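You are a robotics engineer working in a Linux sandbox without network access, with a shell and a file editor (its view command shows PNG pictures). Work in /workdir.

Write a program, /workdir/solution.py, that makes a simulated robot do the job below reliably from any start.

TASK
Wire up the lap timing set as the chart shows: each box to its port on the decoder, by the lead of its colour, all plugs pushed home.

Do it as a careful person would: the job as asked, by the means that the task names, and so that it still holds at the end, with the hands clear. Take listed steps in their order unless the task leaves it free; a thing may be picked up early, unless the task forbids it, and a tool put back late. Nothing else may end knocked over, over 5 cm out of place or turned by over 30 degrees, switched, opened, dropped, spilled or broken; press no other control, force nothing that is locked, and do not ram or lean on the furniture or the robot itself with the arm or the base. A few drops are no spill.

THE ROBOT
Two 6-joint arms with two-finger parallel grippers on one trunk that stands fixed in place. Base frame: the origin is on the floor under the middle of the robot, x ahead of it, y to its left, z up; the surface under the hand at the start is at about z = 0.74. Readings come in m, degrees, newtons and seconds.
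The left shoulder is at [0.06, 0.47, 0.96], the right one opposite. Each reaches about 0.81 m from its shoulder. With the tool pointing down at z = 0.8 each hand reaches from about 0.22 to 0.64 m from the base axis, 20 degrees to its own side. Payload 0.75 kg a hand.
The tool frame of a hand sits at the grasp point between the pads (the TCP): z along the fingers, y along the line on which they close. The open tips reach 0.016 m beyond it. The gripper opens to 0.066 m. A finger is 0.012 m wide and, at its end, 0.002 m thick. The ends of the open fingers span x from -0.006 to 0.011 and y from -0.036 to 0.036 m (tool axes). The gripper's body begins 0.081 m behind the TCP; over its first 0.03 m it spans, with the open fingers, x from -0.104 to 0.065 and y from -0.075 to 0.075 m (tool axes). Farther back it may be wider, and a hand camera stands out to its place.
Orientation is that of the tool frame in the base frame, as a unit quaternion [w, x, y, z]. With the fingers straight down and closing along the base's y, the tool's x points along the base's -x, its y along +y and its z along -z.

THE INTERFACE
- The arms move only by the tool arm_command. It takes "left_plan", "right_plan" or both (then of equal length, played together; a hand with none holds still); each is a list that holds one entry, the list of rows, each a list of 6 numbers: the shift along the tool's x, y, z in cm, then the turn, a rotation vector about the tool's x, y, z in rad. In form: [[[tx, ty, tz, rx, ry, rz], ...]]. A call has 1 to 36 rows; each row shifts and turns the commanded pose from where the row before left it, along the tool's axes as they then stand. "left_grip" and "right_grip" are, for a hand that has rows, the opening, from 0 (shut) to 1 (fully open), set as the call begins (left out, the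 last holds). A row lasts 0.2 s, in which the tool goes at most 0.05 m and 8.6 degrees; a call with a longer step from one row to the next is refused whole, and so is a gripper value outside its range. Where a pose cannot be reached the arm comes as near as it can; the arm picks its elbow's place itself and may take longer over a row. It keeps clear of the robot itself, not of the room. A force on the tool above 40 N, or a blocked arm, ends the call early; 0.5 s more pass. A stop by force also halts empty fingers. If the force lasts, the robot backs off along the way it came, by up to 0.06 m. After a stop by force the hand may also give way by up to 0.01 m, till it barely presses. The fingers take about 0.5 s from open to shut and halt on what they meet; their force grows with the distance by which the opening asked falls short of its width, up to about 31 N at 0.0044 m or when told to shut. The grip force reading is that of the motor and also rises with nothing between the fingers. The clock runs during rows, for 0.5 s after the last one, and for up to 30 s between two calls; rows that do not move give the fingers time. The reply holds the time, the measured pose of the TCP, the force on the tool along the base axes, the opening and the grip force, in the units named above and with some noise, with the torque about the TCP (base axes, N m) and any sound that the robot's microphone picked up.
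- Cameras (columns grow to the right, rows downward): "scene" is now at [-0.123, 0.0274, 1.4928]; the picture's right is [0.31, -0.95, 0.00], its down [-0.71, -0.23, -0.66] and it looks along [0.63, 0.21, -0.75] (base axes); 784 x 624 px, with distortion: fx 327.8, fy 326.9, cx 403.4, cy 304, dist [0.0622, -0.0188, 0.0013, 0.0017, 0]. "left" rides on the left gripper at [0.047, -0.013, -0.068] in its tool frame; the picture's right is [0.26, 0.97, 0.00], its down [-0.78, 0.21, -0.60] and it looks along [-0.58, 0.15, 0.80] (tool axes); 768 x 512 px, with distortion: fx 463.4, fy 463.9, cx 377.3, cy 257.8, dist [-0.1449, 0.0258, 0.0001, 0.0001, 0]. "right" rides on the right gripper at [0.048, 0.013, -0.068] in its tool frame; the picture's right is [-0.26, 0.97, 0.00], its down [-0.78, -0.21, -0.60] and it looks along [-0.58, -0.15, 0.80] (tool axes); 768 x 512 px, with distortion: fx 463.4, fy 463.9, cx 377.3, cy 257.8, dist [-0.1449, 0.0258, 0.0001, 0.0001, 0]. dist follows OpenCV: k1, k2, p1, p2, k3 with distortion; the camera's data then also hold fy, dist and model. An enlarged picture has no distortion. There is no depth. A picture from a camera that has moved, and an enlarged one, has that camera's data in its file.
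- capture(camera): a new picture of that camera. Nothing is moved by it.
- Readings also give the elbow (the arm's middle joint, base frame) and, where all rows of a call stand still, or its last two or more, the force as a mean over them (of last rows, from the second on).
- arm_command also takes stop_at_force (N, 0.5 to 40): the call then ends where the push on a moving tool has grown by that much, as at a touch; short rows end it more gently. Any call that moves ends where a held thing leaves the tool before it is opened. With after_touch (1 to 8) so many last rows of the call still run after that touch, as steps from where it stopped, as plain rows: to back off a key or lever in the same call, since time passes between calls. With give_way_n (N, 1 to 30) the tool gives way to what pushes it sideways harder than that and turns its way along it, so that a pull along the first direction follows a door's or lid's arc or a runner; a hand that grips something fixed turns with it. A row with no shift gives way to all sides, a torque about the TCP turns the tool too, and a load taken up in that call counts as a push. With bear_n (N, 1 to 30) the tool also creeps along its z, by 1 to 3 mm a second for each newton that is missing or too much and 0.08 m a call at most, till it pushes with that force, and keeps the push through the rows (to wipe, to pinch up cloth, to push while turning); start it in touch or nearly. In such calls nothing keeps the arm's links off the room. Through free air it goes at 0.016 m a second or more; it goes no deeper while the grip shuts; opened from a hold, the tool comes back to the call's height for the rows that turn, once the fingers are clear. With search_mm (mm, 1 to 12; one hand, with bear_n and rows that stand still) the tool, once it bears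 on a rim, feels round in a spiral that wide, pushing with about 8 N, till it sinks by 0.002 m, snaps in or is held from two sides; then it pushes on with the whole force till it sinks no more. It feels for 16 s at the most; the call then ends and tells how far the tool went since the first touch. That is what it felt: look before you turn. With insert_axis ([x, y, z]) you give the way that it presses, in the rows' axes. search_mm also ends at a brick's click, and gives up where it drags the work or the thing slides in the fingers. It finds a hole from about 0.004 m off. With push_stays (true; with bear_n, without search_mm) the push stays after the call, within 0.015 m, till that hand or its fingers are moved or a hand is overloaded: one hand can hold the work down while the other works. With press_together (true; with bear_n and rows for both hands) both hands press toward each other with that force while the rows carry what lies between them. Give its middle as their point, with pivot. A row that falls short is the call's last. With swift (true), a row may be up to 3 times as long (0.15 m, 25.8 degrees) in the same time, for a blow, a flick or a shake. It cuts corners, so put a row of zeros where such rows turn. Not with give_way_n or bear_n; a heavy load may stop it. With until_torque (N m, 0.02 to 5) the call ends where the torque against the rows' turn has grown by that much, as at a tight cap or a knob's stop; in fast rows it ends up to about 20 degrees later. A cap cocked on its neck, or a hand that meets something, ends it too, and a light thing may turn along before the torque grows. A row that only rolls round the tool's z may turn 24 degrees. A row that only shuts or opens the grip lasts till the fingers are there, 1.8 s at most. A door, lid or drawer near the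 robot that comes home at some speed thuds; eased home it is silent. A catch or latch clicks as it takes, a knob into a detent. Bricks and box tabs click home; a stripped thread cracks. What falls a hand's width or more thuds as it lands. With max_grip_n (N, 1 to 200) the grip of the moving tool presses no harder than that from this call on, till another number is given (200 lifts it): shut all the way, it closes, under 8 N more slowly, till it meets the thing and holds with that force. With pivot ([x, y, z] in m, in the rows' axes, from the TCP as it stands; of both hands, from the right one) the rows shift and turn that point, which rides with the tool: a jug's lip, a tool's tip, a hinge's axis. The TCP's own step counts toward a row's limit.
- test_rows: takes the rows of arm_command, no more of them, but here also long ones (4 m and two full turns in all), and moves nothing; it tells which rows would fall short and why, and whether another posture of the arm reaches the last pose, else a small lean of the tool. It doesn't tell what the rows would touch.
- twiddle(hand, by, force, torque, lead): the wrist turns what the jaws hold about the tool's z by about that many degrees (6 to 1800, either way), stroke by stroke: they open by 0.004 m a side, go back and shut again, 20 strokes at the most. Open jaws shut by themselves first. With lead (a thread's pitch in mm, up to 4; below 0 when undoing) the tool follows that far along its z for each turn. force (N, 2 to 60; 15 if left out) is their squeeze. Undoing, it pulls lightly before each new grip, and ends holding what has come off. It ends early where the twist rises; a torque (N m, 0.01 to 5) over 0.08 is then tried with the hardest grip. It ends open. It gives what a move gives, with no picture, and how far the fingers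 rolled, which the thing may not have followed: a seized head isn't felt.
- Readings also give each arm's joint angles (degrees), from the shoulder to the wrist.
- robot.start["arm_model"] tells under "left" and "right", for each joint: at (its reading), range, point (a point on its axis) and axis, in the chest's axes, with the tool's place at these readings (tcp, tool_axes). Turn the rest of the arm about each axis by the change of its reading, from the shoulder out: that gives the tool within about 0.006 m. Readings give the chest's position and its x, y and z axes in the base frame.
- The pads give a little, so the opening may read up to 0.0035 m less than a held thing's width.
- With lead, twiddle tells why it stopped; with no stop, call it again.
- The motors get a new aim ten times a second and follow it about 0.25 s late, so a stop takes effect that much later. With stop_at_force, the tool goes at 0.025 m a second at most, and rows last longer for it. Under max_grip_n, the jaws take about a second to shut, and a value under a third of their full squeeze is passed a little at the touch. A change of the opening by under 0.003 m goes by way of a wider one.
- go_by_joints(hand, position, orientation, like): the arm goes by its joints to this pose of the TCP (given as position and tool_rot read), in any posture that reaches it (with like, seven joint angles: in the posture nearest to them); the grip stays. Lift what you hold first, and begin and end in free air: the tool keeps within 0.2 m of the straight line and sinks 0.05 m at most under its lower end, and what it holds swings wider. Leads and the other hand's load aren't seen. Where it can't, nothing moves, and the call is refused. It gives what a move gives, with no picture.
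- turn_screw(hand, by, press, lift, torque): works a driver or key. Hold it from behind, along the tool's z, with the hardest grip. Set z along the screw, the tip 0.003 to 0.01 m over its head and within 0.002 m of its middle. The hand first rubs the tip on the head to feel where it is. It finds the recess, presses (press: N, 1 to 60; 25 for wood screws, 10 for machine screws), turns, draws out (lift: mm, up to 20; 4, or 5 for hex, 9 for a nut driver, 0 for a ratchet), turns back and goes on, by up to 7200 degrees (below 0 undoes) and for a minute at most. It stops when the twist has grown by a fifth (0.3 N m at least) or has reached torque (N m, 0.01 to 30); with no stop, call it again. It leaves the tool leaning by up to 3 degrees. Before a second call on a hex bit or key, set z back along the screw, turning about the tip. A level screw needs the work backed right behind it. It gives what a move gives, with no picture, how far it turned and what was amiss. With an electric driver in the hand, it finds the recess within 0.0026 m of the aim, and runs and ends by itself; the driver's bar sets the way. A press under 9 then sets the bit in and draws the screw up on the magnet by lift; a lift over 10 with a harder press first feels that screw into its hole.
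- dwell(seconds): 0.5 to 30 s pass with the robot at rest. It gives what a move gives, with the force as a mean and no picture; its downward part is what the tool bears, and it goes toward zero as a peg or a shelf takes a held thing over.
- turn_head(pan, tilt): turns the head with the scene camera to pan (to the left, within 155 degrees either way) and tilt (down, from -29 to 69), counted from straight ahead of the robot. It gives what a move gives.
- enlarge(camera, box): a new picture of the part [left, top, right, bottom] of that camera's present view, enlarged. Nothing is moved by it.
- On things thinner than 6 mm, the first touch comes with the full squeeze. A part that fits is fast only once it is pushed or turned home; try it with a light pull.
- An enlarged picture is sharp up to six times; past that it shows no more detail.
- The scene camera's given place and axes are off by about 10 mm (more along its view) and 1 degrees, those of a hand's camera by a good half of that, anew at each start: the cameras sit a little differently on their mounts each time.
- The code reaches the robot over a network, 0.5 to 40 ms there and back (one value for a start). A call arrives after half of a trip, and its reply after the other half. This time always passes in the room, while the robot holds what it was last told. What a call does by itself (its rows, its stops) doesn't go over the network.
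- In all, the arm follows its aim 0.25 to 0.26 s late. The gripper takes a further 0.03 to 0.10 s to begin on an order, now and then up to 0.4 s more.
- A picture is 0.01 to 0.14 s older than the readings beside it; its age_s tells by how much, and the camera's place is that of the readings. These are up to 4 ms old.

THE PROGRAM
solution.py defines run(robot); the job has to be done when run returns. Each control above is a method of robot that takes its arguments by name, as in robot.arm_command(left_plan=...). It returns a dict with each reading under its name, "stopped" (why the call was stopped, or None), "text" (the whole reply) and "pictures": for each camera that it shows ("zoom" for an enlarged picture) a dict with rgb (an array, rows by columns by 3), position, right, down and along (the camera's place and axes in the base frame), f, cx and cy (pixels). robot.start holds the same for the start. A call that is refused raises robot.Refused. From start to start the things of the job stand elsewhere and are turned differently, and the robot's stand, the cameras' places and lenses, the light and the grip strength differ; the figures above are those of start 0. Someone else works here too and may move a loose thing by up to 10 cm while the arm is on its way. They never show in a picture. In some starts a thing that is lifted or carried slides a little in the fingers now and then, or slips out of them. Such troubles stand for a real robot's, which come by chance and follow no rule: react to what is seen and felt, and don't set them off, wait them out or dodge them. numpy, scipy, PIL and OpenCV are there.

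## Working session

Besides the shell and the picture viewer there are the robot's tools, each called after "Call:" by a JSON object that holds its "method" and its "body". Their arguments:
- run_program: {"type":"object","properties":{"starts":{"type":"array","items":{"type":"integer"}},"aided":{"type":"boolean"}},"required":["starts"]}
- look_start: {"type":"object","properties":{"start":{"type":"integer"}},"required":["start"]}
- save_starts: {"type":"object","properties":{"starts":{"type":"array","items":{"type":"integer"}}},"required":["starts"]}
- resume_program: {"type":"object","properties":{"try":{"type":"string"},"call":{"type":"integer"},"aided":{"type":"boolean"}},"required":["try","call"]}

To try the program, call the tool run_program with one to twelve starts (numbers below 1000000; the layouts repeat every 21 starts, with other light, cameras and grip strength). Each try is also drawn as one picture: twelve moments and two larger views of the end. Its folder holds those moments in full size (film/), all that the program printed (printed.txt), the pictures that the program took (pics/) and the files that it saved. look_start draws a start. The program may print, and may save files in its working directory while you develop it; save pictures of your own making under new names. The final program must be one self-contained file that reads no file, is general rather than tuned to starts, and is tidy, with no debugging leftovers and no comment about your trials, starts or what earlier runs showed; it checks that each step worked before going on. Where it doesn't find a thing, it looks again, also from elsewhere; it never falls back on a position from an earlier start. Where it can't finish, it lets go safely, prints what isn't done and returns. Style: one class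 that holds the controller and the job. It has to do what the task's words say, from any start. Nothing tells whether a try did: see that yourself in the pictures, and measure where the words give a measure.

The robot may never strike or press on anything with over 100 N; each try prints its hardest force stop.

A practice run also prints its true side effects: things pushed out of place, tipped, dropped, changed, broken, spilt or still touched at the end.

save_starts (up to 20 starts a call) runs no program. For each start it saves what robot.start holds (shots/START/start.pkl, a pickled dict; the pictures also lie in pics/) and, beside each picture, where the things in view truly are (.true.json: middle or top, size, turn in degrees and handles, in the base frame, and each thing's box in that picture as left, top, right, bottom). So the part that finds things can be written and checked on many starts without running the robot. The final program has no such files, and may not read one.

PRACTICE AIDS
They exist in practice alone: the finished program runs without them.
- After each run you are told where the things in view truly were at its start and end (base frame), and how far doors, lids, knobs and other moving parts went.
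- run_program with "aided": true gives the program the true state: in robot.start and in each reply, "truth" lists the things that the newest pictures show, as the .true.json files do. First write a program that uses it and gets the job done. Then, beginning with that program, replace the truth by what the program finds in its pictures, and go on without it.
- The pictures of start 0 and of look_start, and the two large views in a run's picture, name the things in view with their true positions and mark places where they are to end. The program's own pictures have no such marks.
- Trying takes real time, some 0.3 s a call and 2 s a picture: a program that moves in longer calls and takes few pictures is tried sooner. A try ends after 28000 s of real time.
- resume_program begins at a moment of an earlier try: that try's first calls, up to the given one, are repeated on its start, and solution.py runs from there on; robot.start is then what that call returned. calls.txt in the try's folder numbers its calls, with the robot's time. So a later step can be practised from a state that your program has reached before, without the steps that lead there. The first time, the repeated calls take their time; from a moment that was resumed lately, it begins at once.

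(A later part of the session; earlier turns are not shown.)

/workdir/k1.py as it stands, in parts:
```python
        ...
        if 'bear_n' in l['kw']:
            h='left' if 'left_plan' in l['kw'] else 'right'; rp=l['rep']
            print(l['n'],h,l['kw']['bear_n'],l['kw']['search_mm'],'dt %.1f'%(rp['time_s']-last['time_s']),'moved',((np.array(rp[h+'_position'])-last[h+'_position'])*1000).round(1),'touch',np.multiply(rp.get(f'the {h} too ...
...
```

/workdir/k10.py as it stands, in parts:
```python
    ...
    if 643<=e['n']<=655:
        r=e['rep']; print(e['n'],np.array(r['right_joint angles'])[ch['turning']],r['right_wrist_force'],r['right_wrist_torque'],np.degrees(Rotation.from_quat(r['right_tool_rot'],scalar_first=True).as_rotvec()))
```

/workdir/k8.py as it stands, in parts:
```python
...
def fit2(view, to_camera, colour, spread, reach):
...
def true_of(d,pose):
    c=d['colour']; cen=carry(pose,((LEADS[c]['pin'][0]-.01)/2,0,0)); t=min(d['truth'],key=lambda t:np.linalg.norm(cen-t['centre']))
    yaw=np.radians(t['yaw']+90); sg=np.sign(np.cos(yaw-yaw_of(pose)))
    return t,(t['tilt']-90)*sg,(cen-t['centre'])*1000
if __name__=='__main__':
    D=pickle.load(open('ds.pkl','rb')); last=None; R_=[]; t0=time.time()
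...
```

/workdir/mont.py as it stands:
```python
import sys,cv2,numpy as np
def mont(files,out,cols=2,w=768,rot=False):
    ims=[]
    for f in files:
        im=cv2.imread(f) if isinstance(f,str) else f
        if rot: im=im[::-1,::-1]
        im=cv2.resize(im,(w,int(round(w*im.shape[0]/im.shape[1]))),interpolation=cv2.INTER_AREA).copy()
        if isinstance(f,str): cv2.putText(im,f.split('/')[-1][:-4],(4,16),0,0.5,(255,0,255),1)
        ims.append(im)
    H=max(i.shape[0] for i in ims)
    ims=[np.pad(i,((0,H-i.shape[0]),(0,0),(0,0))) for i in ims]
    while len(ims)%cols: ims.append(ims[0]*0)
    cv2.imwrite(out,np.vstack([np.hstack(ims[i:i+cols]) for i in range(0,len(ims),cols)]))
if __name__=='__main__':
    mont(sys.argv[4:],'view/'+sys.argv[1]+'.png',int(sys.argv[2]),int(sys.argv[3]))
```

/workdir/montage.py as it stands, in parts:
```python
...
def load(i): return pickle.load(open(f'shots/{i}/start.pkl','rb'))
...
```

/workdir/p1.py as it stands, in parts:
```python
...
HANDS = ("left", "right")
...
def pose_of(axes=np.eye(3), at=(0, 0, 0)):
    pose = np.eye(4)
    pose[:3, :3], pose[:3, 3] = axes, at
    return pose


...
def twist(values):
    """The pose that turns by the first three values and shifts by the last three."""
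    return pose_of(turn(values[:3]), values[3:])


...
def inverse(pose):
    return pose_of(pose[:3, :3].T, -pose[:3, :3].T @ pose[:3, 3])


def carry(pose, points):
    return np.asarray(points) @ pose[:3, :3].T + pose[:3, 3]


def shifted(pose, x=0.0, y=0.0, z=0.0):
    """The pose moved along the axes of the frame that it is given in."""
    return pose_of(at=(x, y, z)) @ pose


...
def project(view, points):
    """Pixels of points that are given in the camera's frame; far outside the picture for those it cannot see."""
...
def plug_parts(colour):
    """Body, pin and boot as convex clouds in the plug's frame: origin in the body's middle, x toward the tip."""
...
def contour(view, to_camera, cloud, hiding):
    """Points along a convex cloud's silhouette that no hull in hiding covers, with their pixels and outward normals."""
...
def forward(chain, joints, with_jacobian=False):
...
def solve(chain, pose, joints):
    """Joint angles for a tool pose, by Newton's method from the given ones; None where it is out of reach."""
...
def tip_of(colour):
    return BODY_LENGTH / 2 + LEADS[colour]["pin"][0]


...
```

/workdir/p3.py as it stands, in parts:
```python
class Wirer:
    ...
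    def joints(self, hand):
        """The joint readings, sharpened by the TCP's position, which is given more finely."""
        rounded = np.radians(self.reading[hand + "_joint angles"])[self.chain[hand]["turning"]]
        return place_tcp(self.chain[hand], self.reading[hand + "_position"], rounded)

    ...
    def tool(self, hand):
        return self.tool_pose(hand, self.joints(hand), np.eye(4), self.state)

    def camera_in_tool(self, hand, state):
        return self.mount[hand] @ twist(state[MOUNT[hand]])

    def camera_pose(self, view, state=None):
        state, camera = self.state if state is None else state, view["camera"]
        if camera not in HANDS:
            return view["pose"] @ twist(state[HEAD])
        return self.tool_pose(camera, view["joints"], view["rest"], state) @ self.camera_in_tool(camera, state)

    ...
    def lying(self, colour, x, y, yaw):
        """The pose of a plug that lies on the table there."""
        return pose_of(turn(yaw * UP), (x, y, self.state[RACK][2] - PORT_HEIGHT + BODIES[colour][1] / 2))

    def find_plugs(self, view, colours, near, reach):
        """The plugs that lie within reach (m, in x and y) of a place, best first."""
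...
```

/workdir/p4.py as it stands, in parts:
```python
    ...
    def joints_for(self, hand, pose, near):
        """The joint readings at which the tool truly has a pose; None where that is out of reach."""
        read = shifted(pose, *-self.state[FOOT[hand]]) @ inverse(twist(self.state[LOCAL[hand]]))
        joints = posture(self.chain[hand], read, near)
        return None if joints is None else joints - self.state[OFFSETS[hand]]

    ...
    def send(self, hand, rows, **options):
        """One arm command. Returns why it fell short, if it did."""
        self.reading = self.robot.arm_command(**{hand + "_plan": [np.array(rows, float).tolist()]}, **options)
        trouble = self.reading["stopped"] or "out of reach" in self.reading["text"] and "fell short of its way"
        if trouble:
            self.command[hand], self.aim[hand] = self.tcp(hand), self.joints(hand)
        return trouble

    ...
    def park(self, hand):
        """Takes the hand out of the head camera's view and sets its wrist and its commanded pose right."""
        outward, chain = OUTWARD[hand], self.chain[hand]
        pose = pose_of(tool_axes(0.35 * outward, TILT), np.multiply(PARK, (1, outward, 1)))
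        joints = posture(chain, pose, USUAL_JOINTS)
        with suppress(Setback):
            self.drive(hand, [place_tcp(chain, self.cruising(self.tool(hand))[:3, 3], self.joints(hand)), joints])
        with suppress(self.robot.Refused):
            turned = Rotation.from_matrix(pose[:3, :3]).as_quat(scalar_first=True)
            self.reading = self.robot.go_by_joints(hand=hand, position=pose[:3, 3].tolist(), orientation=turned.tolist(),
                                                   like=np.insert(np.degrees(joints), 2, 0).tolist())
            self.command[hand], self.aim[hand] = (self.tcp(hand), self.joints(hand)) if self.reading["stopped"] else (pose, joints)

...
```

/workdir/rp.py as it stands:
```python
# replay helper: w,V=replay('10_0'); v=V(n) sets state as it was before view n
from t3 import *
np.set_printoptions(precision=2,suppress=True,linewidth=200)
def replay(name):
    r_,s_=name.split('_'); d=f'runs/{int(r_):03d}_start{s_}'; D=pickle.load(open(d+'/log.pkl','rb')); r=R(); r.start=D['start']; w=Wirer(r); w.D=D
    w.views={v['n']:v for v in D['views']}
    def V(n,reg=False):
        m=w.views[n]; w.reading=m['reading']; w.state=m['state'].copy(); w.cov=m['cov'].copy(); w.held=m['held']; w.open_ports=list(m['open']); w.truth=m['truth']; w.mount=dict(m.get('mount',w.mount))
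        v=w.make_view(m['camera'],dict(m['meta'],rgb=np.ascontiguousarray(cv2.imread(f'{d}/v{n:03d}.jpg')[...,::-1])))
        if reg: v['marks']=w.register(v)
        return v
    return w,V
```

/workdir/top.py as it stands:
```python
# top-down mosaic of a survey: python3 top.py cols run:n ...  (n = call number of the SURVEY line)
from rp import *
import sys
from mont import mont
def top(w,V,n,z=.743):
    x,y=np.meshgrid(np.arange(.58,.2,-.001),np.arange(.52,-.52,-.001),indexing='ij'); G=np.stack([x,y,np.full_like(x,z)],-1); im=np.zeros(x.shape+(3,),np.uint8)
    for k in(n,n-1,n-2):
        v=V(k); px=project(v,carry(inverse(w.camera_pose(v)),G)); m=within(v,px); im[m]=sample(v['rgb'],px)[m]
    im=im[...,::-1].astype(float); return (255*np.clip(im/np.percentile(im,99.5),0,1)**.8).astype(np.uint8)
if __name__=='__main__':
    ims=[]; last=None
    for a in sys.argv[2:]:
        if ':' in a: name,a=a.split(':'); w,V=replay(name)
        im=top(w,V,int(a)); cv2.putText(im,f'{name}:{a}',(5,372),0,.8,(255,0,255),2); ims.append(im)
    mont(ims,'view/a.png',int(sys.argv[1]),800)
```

```bash
cd /workdir && cat > k11.py <<'E'
from rp import *
exec(open('p1.py').read()+open('p3.py').read()+open('p4.py').read())
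import rp; rp.Wirer=Wirer
for name in ('18_4','18_5','18_7','18_9'):
  w,V=replay(name); data={h:[] for h in HANDS}; aim={}
  for e in w.D['log']:
    r=e['rep']
    if e['call']!='arm_command' or 'stopped' not in r: 
        if e['call']=='go_by_joints': aim.pop(e['kw']['hand'],None)
        continue
    h='left' if 'left_plan' in e['kw'] else 'right'; ch=w.chain[h]; w.reading=r; q=w.joints(h)
    if r['stopped'] or 'out of reach' in r['text']: aim.pop(h,None); continue
    if 'aim' in e: aim[h]=e['aim']
    elif h in aim:
        P=forward(ch,aim[h])
        for row in e['kw'][h+'_plan'][0]: P=P@twist(np.r_[row[3:],np.array(row[:3])/100])
        a=solve(ch,P,aim[h])
        if a is None: aim.pop(h); continue
        aim[h]=a
    else: continue
    J=forward(ch,q,True)[1]; tau=-J.T@np.r_[r[h+'_wrist_torque'],r[h+'_wrist_force']]
    if abs(q[4])>.3: data[h].append(np.r_[aim[h]-q,tau,'aim' not in e])
  for h in HANDS:
    D=np.array(data[h]); out=[]
    for j in range(6):
        A=np.c_[D[:,6+j],np.ones(len(D))]; wts=np.ones(len(D))
        for _ in range(6):
            c=np.linalg.lstsq(A*wts[:,None],D[:,j]*wts,rcond=None)[0]; res=D[:,j]-A@c; wts=1/np.sqrt(1+(res/.002)**2)
        free=D[D[:,12]==0]
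        out.append('K%.0f o%.2f r%.2f fr%.2f mx%.1f'%(1/c[0],np.degrees(c[1]),np.degrees(np.median(abs(res))),np.percentile(abs(free[:,6+j]),80),np.degrees(np.percentile(abs(D[D[:,12]==1][:,j]),97))))
    print(name,h[0],' | '.join(out))
E
python3 k11.py
```

```text
18_4 l K729 o-0.19 r0.17 fr1.57 mx1.5 | K279 o-0.36 r0.15 fr2.43 mx1.5 | K445 o-0.31 r0.13 fr3.92 mx1.7 | K152 o-0.18 r0.31 fr0.72 mx1.4 | K802 o-0.09 r0.17 fr2.57 mx1.0 | K-180 o-0.01 r0.29 fr0.07 mx1.0
18_4 r K2114 o-0.20 r0.28 fr2.38 mx1.7 | K339 o-0.34 r0.34 fr2.14 mx2.2 | K486 o-0.21 r0.25 fr4.82 mx1.5 | K95 o0.16 r0.28 fr0.69 mx1.4 | K2776 o-0.02 r0.17 fr3.91 mx0.7 | K-1426 o-0.02 r0.26 fr0.06 mx0.9
18_5 l K490 o-0.16 r0.20 fr1.81 mx1.7 | K388 o-0.30 r0.19 fr1.68 mx1.2 | K443 o-0.38 r0.12 fr4.22 mx1.5 | K225 o-0.08 r0.26 fr0.57 mx1.1 | K6313 o-0.05 r0.14 fr2.92 mx0.3 | K87 o-0.09 r0.27 fr0.08 mx1.6
18_5 r K614 o-0.09 r0.19 fr1.80 mx1.4 | K204 o-0.32 r0.35 fr2.15 mx1.2 | K403 o-0.27 r0.14 fr3.96 mx1.6 | K123 o0.04 r0.29 fr0.65 mx1.4 | K13741 o0.05 r0.21 fr2.35 mx0.6 | K555 o-0.05 r0.21 fr0.07 mx0.8
18_7 l K195 o-0.50 r0.28 fr1.98 mx1.6 | K431 o-0.48 r0.13 fr1.70 mx1.5 | K398 o-0.36 r0.23 fr3.99 mx1.6 | K155 o-0.06 r0.22 fr0.70 mx1.2 | K979 o-0.20 r0.18 fr2.97 mx0.5 | K-181 o-0.09 r0.28 fr0.09 mx0.9
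18_7 r K335 o-0.23 r0.26 fr1.71 mx1.5 | K327 o-0.38 r0.19 fr2.03 mx2.1 | K445 o-0.29 r0.18 fr4.09 mx1.8 | K126 o-0.03 r0.27 fr0.69 mx1.6 | K1288 o-0.01 r0.17 fr2.70 mx0.5 | K294 o-0.06 r0.28 fr0.07 mx1.1
18_9 l K175 o-0.32 r0.27 fr1.47 mx1.5 | K236 o-0.39 r0.26 fr2.07 mx1.7 | K406 o-0.30 r0.14 fr3.12 mx1.8 | K88 o-0.03 r0.34 fr0.62 mx1.9 | K1083 o-0.01 r0.18 fr2.02 mx0.7 | K57 o-0.06 r0.31 fr0.07 mx0.9
18_9 r K451 o-0.14 r0.20 fr1.47 mx1.6 | K255 o-0.35 r0.19 fr2.26 mx2.1 | K406 o-0.29 r0.20 fr3.96 mx1.9 | K196 o-0.15 r0.27 fr0.78 mx1.3 | K850 o-0.08 r0.21 fr2.56 mx0.9 | K58 o-0.06 r0.31 fr0.06 mx1.3
```

```bash
cd /workdir && cat > k12.py <<'E'
from rp import *
exec(open('p1.py').read()+open('p3.py').read()+open('p4.py').read())
import rp; rp.Wirer=Wirer
data=[]
for name in ('18_2','18_3','18_4','18_5','18_6','18_7','18_8','18_9'):
  w,V=replay(name); aim={}; F0=None
  for e in w.D['log']:
    r=e['rep']
    if e['call']!='arm_command' or 'stopped' not in r: 
        if e['call']=='go_by_joints': aim.pop(e['kw']['hand'],None)
        continue
    h='left' if 'left_plan' in e['kw'] else 'right'; ch=w.chain[h]; w.reading=r; q=w.joints(h)
    if r['stopped'] or 'out of reach' in r['text']: aim.pop(h,None); continue
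    if 'aim' in e: aim[h]=e['aim']; F0=np.array(r[h+'_wrist_force']); d0=aim[h]-q; continue
    if h not in aim or len(e['kw'])>1: continue
    P=forward(ch,aim[h])
    for row in e['kw'][h+'_plan'][0]: P=P@twist(np.r_[row[3:],np.array(row[:3])/100])
    a=solve(ch,P,aim[h]); aim[h]=a
    J=forward(ch,q,True)[1]; dF=np.array(r[h+'_wrist_force'])-F0
    if dF[0]<-2: data.append(np.r_[a-q,J[3]*-dF[0],J[3:].T@-dF])
D=np.array(data); print(len(D))
for j in range(6):
  for o in (6,12):
    A=np.c_[D[:,o+j],np.ones(len(D))]; wts=np.ones(len(D))
    for _ in range(6):
        c=np.linalg.lstsq(A*wts[:,None],D[:,j]*wts,rcond=None)[0]; res=D[:,j]-A@c; wts=1/np.sqrt(1+(res/.003)**2)
    print(j,'K%.0f o%.2f r%.2f'%(1/c[0],np.degrees(c[1]),np.degrees(np.median(abs(res)))),'tau range',np.percentile(D[:,o+j],[5,50,95]),'defl',np.degrees(np.percentile(D[:,j],[5,50,95])))
E
python3 k12.py
```

```text
914
0 K280 o-0.20 r0.23 tau range [-7.84 -2.6  -0.45] defl [-1.65 -0.81  0.03]
0 K191 o-0.24 r0.17 tau range [-4.5  -1.68  1.01] defl [-1.65 -0.81  0.03]
1 K2470 o-0.58 r0.16 tau range [-2.8  -1.16 -0.31] defl [-1.08 -0.59  0.64]
1 K577 o-0.48 r0.15 tau range [-3.28 -1.24  0.76] defl [-1.08 -0.59  0.64]
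2 K489 o-0.86 r0.16 tau range [-7.05 -2.38 -0.62] defl [-1.74 -1.19 -0.57]
2 K601 o-0.88 r0.17 tau range [-7.63 -3.22 -0.44] defl [-1.74 -1.19 -0.57]
3 K176 o-0.48 r0.35 tau range [-1.91 -0.65 -0.11] defl [-1.68 -0.75  0.39]
3 K100 o-0.28 r0.32 tau range [-1.54 -0.69 -0.13] defl [-1.68 -0.75  0.39]
4 K173 o0.09 r0.18 tau range [-1.9  -0.22  0.46] defl [-0.71 -0.01  0.5 ]
4 K353 o-0.05 r0.18 tau range [-1.72  0.12  3.04] defl [-0.71 -0.01  0.5 ]
5 K-0 o-0.08 r0.33 tau range [-0.  0.  0.] defl [-0.94 -0.09  0.9 ]
5 K-1 o-0.07 r0.32 tau range [-0.  0.  0.] defl [-0.94 -0.09  0.9 ]
```

```bash
cd /workdir && cat ds.py && python3 - <<'E'
import pickle,numpy as np
R=pickle.load(open('k8.pkl','rb'))
print(len(R),'true pitch percentiles',np.percentile([r[3] for r in R],[2,10,25,50,75,90,98]))
for r in R:
    if 4<=abs(r[3]): 
        res=r[4]; print(r[0],r[1],r[2][0],'true',r[3],' '.join('%d(%.2f)'%(x[0],x[3]) for x in res))
E
```

```text
# builds a dataset of hand views with truth: ds.pkl = list of dict(name,n,kind,colour,prior,truth)
from rp import *
import re,sys,os
out=pickle.load(open('ds.pkl','rb')) if os.path.exists('ds.pkl') else []
for name in sys.argv[1:]:
    out=[o for o in out if o['name']!=name]
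    w,V=replay(name); r_,s_=name.split('_'); kind=None
    L=open(f'runs/{int(r_):03d}_start{s_}/trace.txt').read().split('\n'); prior=None
    for i,l in enumerate(L):
        if ' JOB ' in l:
            m=re.search(r"\('(\w*)', '\w*'\) \w* \[(.*)\] (-?\d+)",l); colour=m.group(1); prior=[float(a)/1000 for a in m.group(2).split()]+[np.radians(float(m.group(3)))]
        if 'INSPECT' in l or 'SCOUT' in l: prior=None
        if 'look marks' in l and prior is not None:
            n=int(l.split()[0]); m=w.views[n]; T=[t for t in m['truth'] or [] if t['name']==colour+' plug']
            out.append(dict(name=name,n=n,kind='table' if m['held'] is None else 'hand',colour=colour,prior=prior,truth=T))
pickle.dump(out,open('ds.pkl','wb')); print(len(out))
262 true pitch percentiles [-8.   -3.    0.    0.    1.    3.9  26.56]
16_0 232 r true 4.0 -3(0.48) -3(0.48) 3(0.83) -5(0.53) 9(0.53)
18_3 398 g true 5.0 1(0.70) 2(0.72) 4(0.79) -15(0.28) 37(0.29)
18_3 400 g true 4.0 1(0.85) 1(0.86) 4(0.83) -23(0.27) 35(0.29)
18_3 437 b true 12.0 -10(0.70) -10(0.72) -10(0.70) -10(0.66) 4(0.54)
18_3 449 b true 5.0 -5(0.68) -5(0.42) 0(0.60) -16(0.31) 17(0.49)
18_3 465 b true 4.0 -4(0.62) -4(0.44) -1(0.58) -20(0.17) 25(0.48)
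18_3 484 b true 15.0 -2(0.48) -31(0.43) 1(0.44) -31(0.38) 18(0.34)
18_3 504 b true 16.0 -7(0.49) -17(0.60) -2(0.46) -16(0.57) 32(0.27)
18_3 521 b true 7.0 -5(0.56) -24(0.37) 19(0.33) -15(0.19) 24(0.34)
18_3 628 b true 4.0 10(0.45) 1(0.30) 10(0.43) -21(0.17) 24(0.35)
18_4 122 y true 27.0 0(0.44) -6(0.39) 25(0.88) -29(0.22) 25(0.87)
18_4 124 y true 25.0 9(0.42) -10(0.34) 13(0.40) -28(0.35) 24(0.75)
18_4 149 y true 81.0 0(0.00) -17(0.07) 15(0.00) -30(0.00) 29(0.00)
18_4 179 y true 87.0 1(0.09) -14(0.00) 22(0.05) -29(0.00) 33(0.04)
18_4 200 y true 87.0 0(0.10) -14(0.00) 14(0.00) -29(0.00) 30(0.00)
18_4 223 y true 87.0 0(0.11) -14(0.00) 15(0.00) -43(0.00) 30(0.00)
18_4 234 y true 87.0 0(0.00) -14(0.00) 3(0.07) -30(0.00) 29(0.00)
18_4 311 r true 22.0 5(0.43) -5(0.39) 8(0.41) -36(0.35) 19(0.49)
18_4 313 r true 21.0 7(0.55) -2(0.49) 7(0.57) -37(0.32) 20(0.78)
18_4 489 w true 23.0 5(0.37) -3(0.34) 23(0.51) -26(0.25) 22(0.49)
18_4 501 w true 19.0 5(0.37) -7(0.35) 18(0.60) -22(0.32) 19(0.49)
18_4 510 w true 14.0 6(0.54) -11(0.32) 14(0.65) -32(0.32) 14(0.68)
18_4 697 g true -6.0 0(0.65) -4(0.73) -3(0.70) -26(0.30) -1(0.59)
18_4 699 g true -6.0 -4(0.78) -3(0.81) -1(0.72) -23(0.28) 2(0.60)
18_4 722 g true -4.0 -2(0.53) -11(0.46) -6(0.59) -27(0.28) 28(0.25)
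18_4 744 g true -4.0 -3(0.83) -5(0.79) -2(0.78) -26(0.25) 26(0.23)
18_4 753 g true -4.0 -3(0.81) -4(0.80) -3(0.81) -25(0.28) 35(0.23)
18_4 818 g true -7.0 -3(0.66) -3(0.63) -2(0.58) -31(0.28) 13(0.37)
18_4 820 g true -6.0 -5(0.77) -6(0.81) 3(0.63) -28(0.26) 38(0.30)
18_4 858 g true -5.0 -5(0.55) 0(0.47) 0(0.44) -28(0.30) 33(0.29)
18_4 881 g true -5.0 -4(0.67) 0(0.61) -3(0.78) -26(0.27) 23(0.40)
18_5 248 w true -8.0 -8(0.62) -3(0.48) 4(0.60) -35(0.26) -5(0.56)
18_5 250 w true -8.0 3(0.53) -2(0.60) 4(0.57) -31(0.24) 24(0.33)
18_5 283 w true -6.0 3(0.53) 3(0.53) 3(0.54) -23(0.22) 4(0.51)
18_5 305 w true -4.0 0(0.60) 0(0.62) 3(0.56) -24(0.25) 3(0.45)
18_5 452 b true -15.0 3(0.15) -17(0.19) 15(0.21) -26(0.17) 20(0.09)
18_7 220 b true 6.0 0(0.58) -13(0.37) 6(0.50) -22(0.33) 17(0.34)
18_7 222 b true 6.0 5(0.61) -10(0.41) 5(0.62) -22(0.36) 7(0.52)
18_7 234 b true 7.0 6(0.69) -10(0.40) 6(0.62) -22(0.35) 26(0.30)
18_7 247 b true 5.0 5(0.57) 0(0.62) 5(0.63) -23(0.37) 8(0.40)
18_7 278 w true -4.0 0(0.38) -3(0.43) 0(0.40) -27(0.24) 14(0.33)
18_7 280 w true -4.0 2(0.60) -3(0.32) 3(0.60) -24(0.25) 24(0.39)
18_8 408 w true -21.0 -19(0.46) -16(0.37) -12(0.29) -39(0.36) 25(0.19)
18_8 410 w true -4.0 -16(0.45) -29(0.31) 4(0.38) -30(0.26) 5(0.37)
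18_8 432 w true 9.0 -19(0.33) -20(0.31) 5(0.50) -30(0.23) 9(0.41)
18_8 454 w true -8.0 -9(0.57) -8(0.49) -3(0.48) -19(0.43) 38(0.33)
18_8 456 w true -8.0 -9(0.54) -8(0.49) -1(0.55) -16(0.41) -2(0.53)
18_9 392 w true -15.0 -13(0.47) -12(0.42) -13(0.44) -18(0.27) 22(0.22)
18_9 394 w true -16.0 -14(0.53) -14(0.43) -14(0.55) -27(0.24) -7(0.33)
18_9 415 w true -6.0 -4(0.84) -4(0.83) 13(0.25) -6(0.55) 32(0.22)
18_9 417 w true -4.0 -3(0.78) -3(0.77) -2(0.69) -6(0.56) 8(0.36)
```

```bash
cd /workdir && cat > k13.py <<'E'
from k8 import *
from multiprocessing import Pool
D=[d for d in pickle.load(open('ds.pkl','rb')) if d['kind']=='table' and d['truth']]
def job(name):
    w,V=replay(name); out=[]
    for d in D:
        if d['name']!=name: continue
        v=V(d['n'],True); c=d['colour']; tc=inverse(w.camera_pose(v)); pr=w.lying(c,*d['prior'])
        F=w.find_plugs(v,[c],pr[:3,3],(.025,.025)); t,tp,e=true_of(d,pr)
        if not F: out.append((name,d['n'],c,tp,None,0,0)); continue
        f=F[0]['pose']; res=[]
        for p in (0,-14,14,-28):
            lift=max(0,(tip_of(c) if p<0 else .025)*abs(np.sin(np.radians(p)))-.004)
            eye=inverse(tc)[:3,3]; ray=eye-f[:3,3]; h=shifted(f,*ray/ray[2]*lift)@twist((0,-np.radians(p),0,0,0,0))
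            s,q=fit2(v,tc@h,c,(0.001,0.1,0.15,0.005,0.005,0.003),14); P=h@twist(s); res.append((np.degrees(np.arcsin(P[2,0])),*q,true_of(d,P)[2][2]))
        t,tp,e=true_of(d,f); out.append((name,d['n'],c,tp,np.array(res),F[0]['score'],(inverse(tc)[2,3]-.74)*1000))
    return out
if __name__=='__main__':
    with Pool(4) as p: R_=sum(p.map(job,sorted({d['name'] for d in D})),[])
    pickle.dump(R_,open('k13.pkl','wb'))
E
nproc; time python3 k13.py; cat > k13b.py <<'E'
import pickle,numpy as np
R=pickle.load(open('k13.pkl','rb'))
for c in 'yrbgw':
  for near in (0,1):
    E=[]
    for r in R:
        if r[4] is not None and r[2][0]==c and (r[6]<145)==near and abs(r[3])<4:
            b=r[4][np.argmax(r[4][:,3]-[0,.04,.04,.06])]; E.append((b[0]-r[3],b[3],b[5]))
    E=np.array(E); print(c,near,len(E),'err',np.round(np.percentile(E[:,0],[3,25,50,75,97]),1),'q',np.round(np.percentile(E[:,1],[3,50]),2),'z',np.round(np.percentile(E[:,2],[3,50,97]),1))
for r in R:
    if abs(r[3])>=4 or r[4] is None: print(r[0],r[1],r[2][0],'true',r[3],'-' if r[4] is None else ' '.join('%d(%.2f)'%(x[0],x[3]) for x in r[4]),'%.1f %d'%r[5:])
E
python3 k13b.py
```

```text
2
y 0 23 err [-1.  -0.7 -0.5 -0.   0.9] q [0.7  0.79] z [-2.4 -1.5  0.2]
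y 1 19 err [-1.3 -0.9 -0.7 -0.5 -0.1] q [0.67 0.81] z [-2.2 -0.9  1. ]
r 0 24 err [-4.8 -3.  -2.2 -1.1  1.6] q [0.69 0.82] z [-3.9 -1.6  0.6]
r 1 20 err [-3.  -2.  -0.9  1.2  3.2] q [0.63 0.73] z [-2.  -0.2  1.4]
b 0 38 err [-36.3  -0.2   1.8   2.3   3.8] q [0.3  0.67] z [-8.4 -2.7  4.6]
b 1 28 err [-11.7   1.    1.8   2.4   4.2] q [0.26 0.64] z [-10.3  -2.    8.3]
g 0 25 err [-11.7   0.1   0.8   2.5   3.2] q [0.54 0.73] z [-2.6 -1.1  3.1]
g 1 21 err [-0.9  0.6  1.5  2.9  4.3] q [0.63 0.71] z [-2.  -1.1  1.9]
w 0 23 err [-3.5 -0.7  0.5  1.3  3.8] q [0.72 0.83] z [-3.7 -1.8  0.7]
w 1 15 err [-0.3  0.4  1.   1.7  3.1] q [0.76 0.86] z [-2.2 -1.3  1.1]
16_1 432 w true 0.0 - 0.0 0
16_1 855 g true 0.0 - 0.0 0
16_1 923 g true 0.0 - 0.0 0
18_4 690 g true -6.0 -2(0.85) -4(0.92) 19(0.73) -34(0.57) 1.1 181
18_4 692 g true -6.0 -1(0.71) -5(0.77) -4(0.63) -12(0.64) 1.3 143
18_4 811 g true -7.0 -5(0.67) -4(0.69) -2(0.56) -23(0.54) 1.3 166
18_4 813 g true -7.0 -4(0.62) -6(0.73) -6(0.74) -18(0.58) 1.4 130
18_5 240 w true -7.0 -12(0.70) -14(0.75) 0(0.62) -30(0.49) 1.4 183
18_5 242 w true -7.0 -10(0.75) -12(0.66) -8(0.68) -27(0.41) 1.3 135
18_5 409 b true -33.0 -11(0.17) -38(0.30) 20(0.19) -40(0.28) 1.3 179
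18_5 419 b true -33.0 -11(0.31) -37(0.25) 10(0.24) -43(0.39) 1.3 179
18_5 429 b true -33.0 -5(0.24) -32(0.36) 9(0.26) -39(0.40) 1.2 184
18_5 431 b true -33.0 15(0.10) -36(0.27) 32(0.17) -36(0.26) 1.2 144
18_5 440 b true -33.0 -16(0.27) -34(0.37) 11(0.24) -32(0.43) 1.3 177
18_5 442 b true -33.0 6(0.17) -34(0.21) 8(0.16) -35(0.27) 1.3 144
18_5 464 b true -15.0 -6(0.25) -5(0.22) 18(0.24) -28(0.24) 1.1 168
18_5 473 b true -15.0 -6(0.31) -3(0.32) 26(0.25) -22(0.22) 1.1 174
18_5 482 b true -15.0 -7(0.34) -15(0.27) 18(0.31) -17(0.29) 1.2 176
18_5 484 b true -10.0 -4(0.33) -10(0.36) -1(0.24) -16(0.27) 1.2 142
18_5 495 b true -18.0 -16(0.36) -18(0.36) 22(0.30) -22(0.36) 1.1 165
18_5 497 b true -9.0 -5(0.36) -9(0.40) 15(0.33) -11(0.35) 1.2 139
18_7 271 w true -4.0 -6(0.74) -19(0.74) 2(0.78) -29(0.75) 1.1 164
18_7 273 w true -4.0 -3(0.69) -6(0.73) -2(0.53) -17(0.44) 1.3 125
18_8 377 w true -15.0 -13(0.70) -2(0.57) -11(0.64) -27(0.59) 1.1 194
18_8 379 w true -15.0 -15(0.65) -24(0.39) -12(0.37) -27(0.47) 1.1 144
18_8 401 w true -23.0 15(0.41) -8(0.42) 4(0.31) -46(0.46) 1.2 188
18_8 403 w true -23.0 -23(0.51) -23(0.58) 9(0.36) -39(0.38) 1.1 145
18_8 446 w true -19.0 -16(0.61) -20(0.66) 13(0.44) -20(0.77) 1.3 186
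18_8 448 w true -19.0 -19(0.64) -20(0.73) -6(0.42) -19(0.71) 1.3 139
18_8 506 b true 9.0 -16(0.25) -17(0.23) 16(0.26) -28(0.21) 1.4 189
18_8 515 b true -9.0 -6(0.26) -11(0.26) 37(0.31) -31(0.16) 1.4 187
18_8 517 b true -9.0 -15(0.20) -16(0.23) 19(0.19) -18(0.27) 1.3 148
18_8 526 b true -9.0 -7(0.23) -11(0.30) 40(0.26) -35(0.16) 1.4 191
18_8 535 b true 9.0 -15(0.26) -18(0.28) 16(0.20) -21(0.21) 1.4 191
18_8 537 b true -9.0 -10(0.25) -15(0.26) 45(0.29) -24(0.17) 1.3 147
18_8 546 b true -9.0 -8(0.25) -8(0.30) 37(0.25) -12(0.31) 1.4 192
18_8 555 b true -9.0 -8(0.31) -9(0.31) 33(0.23) -13(0.30) 1.4 191
18_8 564 b true 9.0 -9(0.28) -12(0.25) 38(0.17) -23(0.24) 1.4 190
18_8 573 b true -9.0 -7(0.31) -8(0.20) 34(0.22) -12(0.27) 1.4 192
18_8 575 b true -9.0 -12(0.23) -17(0.16) 22(0.15) -20(0.13) 1.3 149
18_8 584 b true -9.0 -7(0.30) -10(0.29) 8(0.35) -12(0.29) 1.4 189
18_8 586 b true -9.0 0(0.20) -19(0.25) 13(0.18) -23(0.14) 1.3 149
18_8 595 b true -9.0 0(0.23) -18(0.25) 38(0.24) -12(0.26) 1.4 190
18_9 223 y true -7.0 -1(0.64) -5(0.73) -4(0.75) -17(0.63) 1.3 162
18_9 225 y true -7.0 -4(0.67) -6(0.76) -6(0.74) -12(0.56) 1.3 121
18_9 384 w true -17.0 -15(0.61) -15(0.59) -8(0.53) -20(0.73) 1.3 170
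18_9 386 w true -17.0 -16(0.61) -17(0.72) -16(0.61) -18(0.69) 1.4 127
18_9 407 w true -7.0 -5(0.84) -5(0.85) -2(0.83) -10(0.69) 1.5 174
18_9 409 w true -7.0 -6(0.64) -6(0.71) -6(0.78) -12(0.65) 1.4 127
real	0m34.660s
user	1m4.952s
sys	0m0.917s
```

```bash
cd /workdir && cat vv.py; python3 vv.py 18_5 3 520 409 431 464 484 18_8:506 517 18_3:545 18_3:567 18_3:616
```

```text
# python3 vv.py run cols width n n n ...  -> view/a.png ; a "run:n" item switches run
import sys,cv2,glob,numpy as np
from mont import mont
run,cols,w=sys.argv[1],int(sys.argv[2]),int(sys.argv[3]); ims=[]
for a in sys.argv[4:]:
    if ':' in a: run,a=a.split(':')
    r,s=run.split('_'); im=cv2.imread(f'runs/{int(r):03d}_start{s}/v{int(a):03d}.jpg'); im=((im/255.)**.8*255).astype(np.uint8)
    cv2.putText(im,f'{run}:{a}',(5,28),0,1,(255,0,255),2); ims.append(im)
mont(ims,'view/a.png',cols,w)
```

View /workdir/view/a.png

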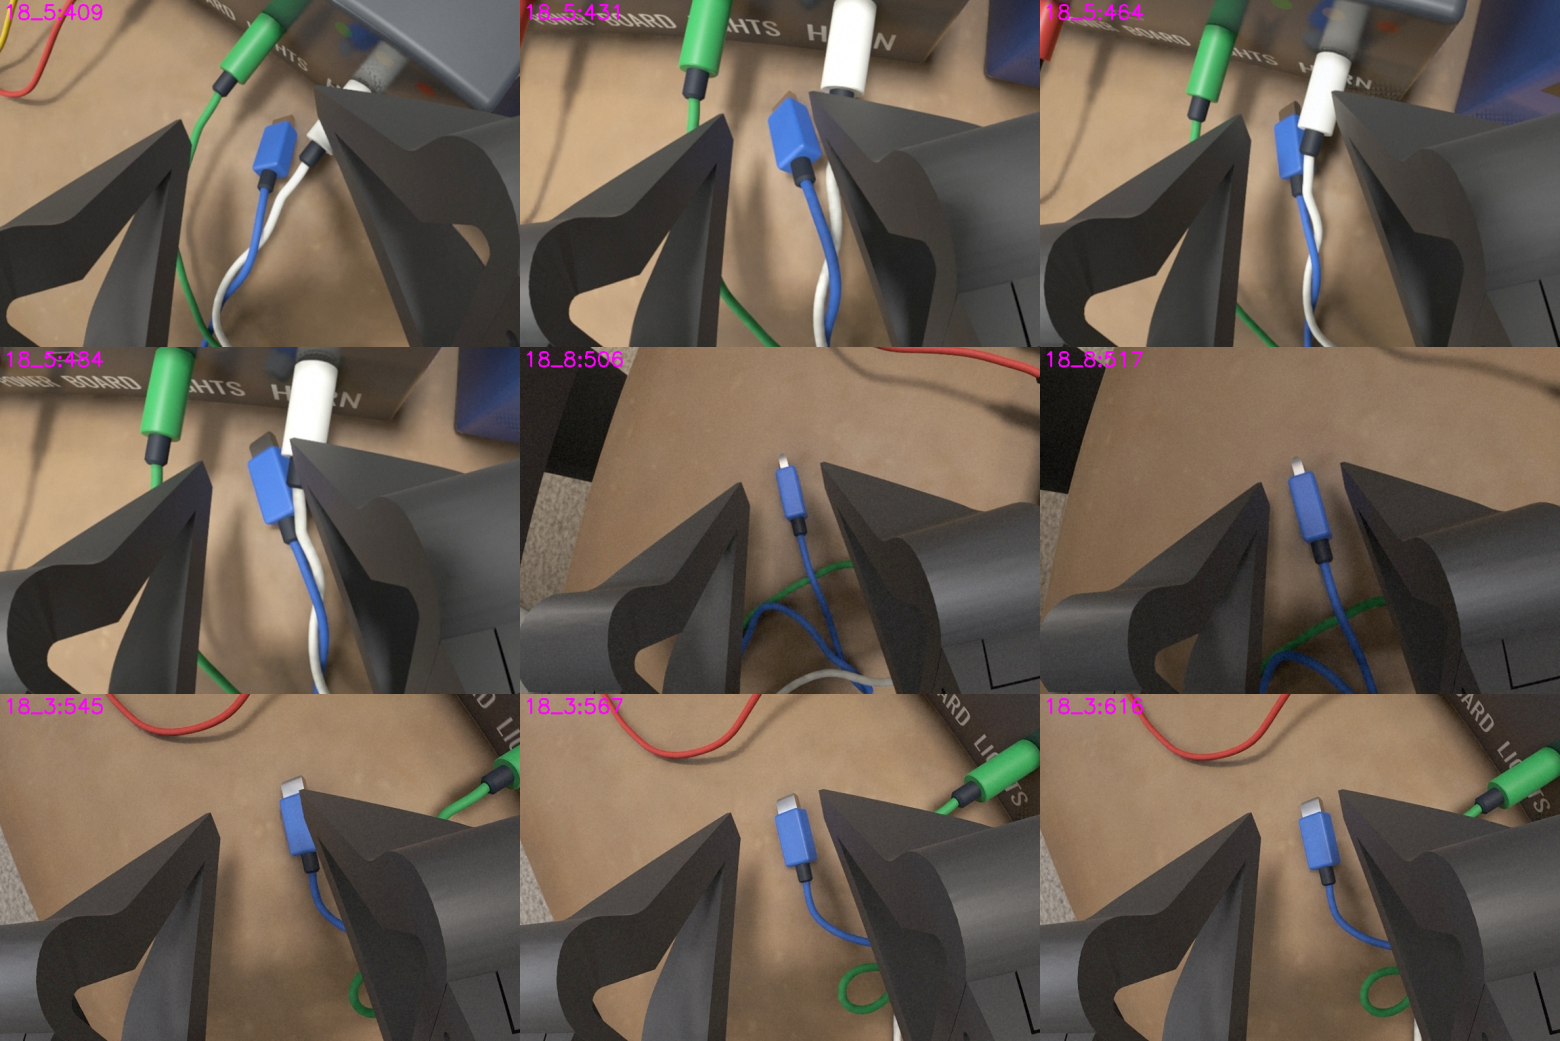

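```bash
cd /workdir && python3 top.py 2 18_9:74 103 171 221 18_7:208 306 18_3:346 385 18_5:238 328
```

```text
(no output)
```

View /workdir/view/a.png

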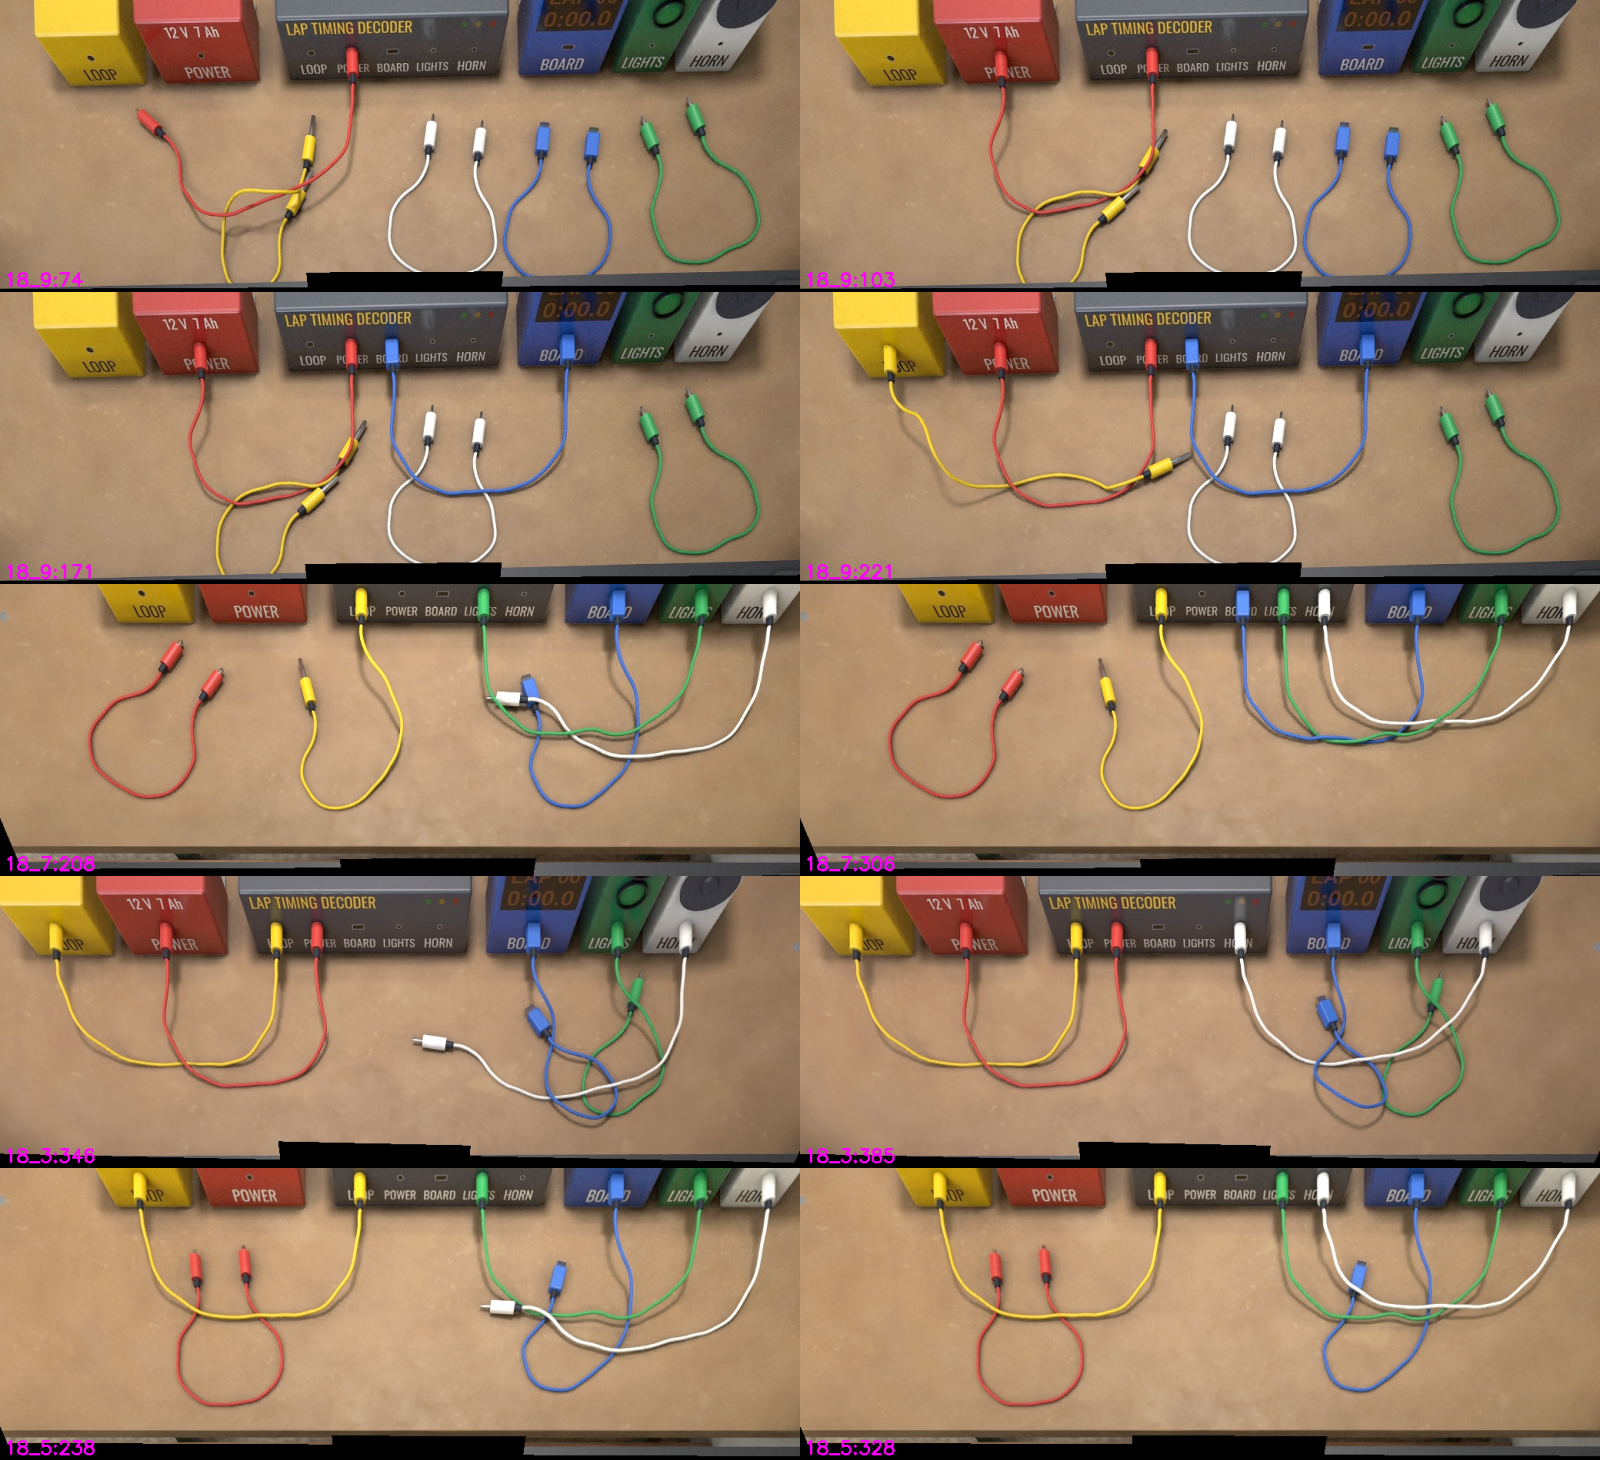

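```bash
cd /workdir && cat > k14.py <<'E'
from k8 import *
from mont import mont
D={(d['name'],d['n']):d for d in pickle.load(open('ds.pkl','rb'))}
ims=[]
for name,n in (('18_5',250),('18_5',283),('18_8',456),('18_7',280),('18_4',697),('18_7',220)):
    d=D[name,n]; w,V=replay(name); v=V(n); hand=v['camera']; held=w.held; tool=w.tool(hand); tc=inverse(w.camera_in_tool(hand,w.state)); c=d['colour']
    t,tp,e=true_of(d,tool@held); p0=np.degrees(np.arcsin((tool@held)[2,0]))
    pad=carry(inverse(held),(0.002,0,0.010)); im=cv2.resize(v['rgb'][...,::-1],None,fx=2,fy=2,interpolation=cv2.INTER_CUBIC)
    for p,col in ((0,(0,0,255)),(tp-p0,(0,255,0))):
        h=held@pose_of(at=pad)@twist((0,-np.radians(p),0,0,0,0))@pose_of(at=-pad)
        s,q=fit2(v,tc@h,c,(0.001,0.002,0.012,0.004,0.0007,0.003),25); print(name,n,tp,p,q,s[3:]*1000,np.degrees(s[2]))
        for part in plug_parts(c):
            for px in contour(v,tc@h@twist(s),part,v['fingers'])[1]: cv2.circle(im,tuple(np.round(px*2+.5).astype(int)),1,col,-1)
    m=(project(v,carry(tc@held,(0,0,0)))*2).astype(int); ims.append(im[max(0,m[1]-330):m[1]+290,m[0]-170:m[0]+170])
mont([cv2.resize(i,(340,620)) for i in ims],'view/a.png',6,270)
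E
python3 k14.py
```

```text
18_5 250 -8.0 0 [0.82 0.73 0.59 0.61] [ 0.98  0.35 -3.58] 0.41361997531185685
18_5 250 -8.0 -7.787604539613199 [0.55 0.58 0.5  0.58] [ 2.53  0.44 -4.  ] 1.5817611647948844
18_5 283 -6.0 0 [0.75 0.62 0.54 0.42] [-0.91 -0.23 -0.69] -0.43531593982827405
18_5 283 -6.0 -6.955570423809662 [0.67 0.6  0.52 0.48] [-0.53 -0.38  0.04] 0.7265511053809552
18_8 456 -8.0 0 [0.73 0.65 0.49 0.44] [-0.18 -0.07 -1.26] -0.5140000721956999
18_8 456 -8.0 -7.996485082158087 [0.8  0.7  0.53 0.42] [ 0.96 -0.05 -0.93] 0.5324858845471411
18_7 280 -4.0 0 [0.69 0.58 0.51 0.39] [ 0.48  0.3  -2.44] 1.612312953815167
18_7 280 -4.0 -4.209992199221508 [0.71 0.62 0.55 0.42] [ 0.46  0.17 -1.16] 2.3066912147134193
18_4 697 -6.0 0 [0.82 0.73 0.65 0.62] [ 0.68  0.27 -0.17] -0.785407686902233
18_4 697 -6.0 -5.793955676997421 [0.78 0.75 0.68 0.64] [0.53 0.   1.04] 0.41381105828038656
18_7 220 6.0 0 [0.7  0.69 0.59 0.63] [2.13 0.06 0.27] 3.2182348968625307
18_7 220 6.0 6.663015945105415 [0.6  0.59 0.51 0.47] [1.91 0.1  0.31] 2.3554274600043192
```

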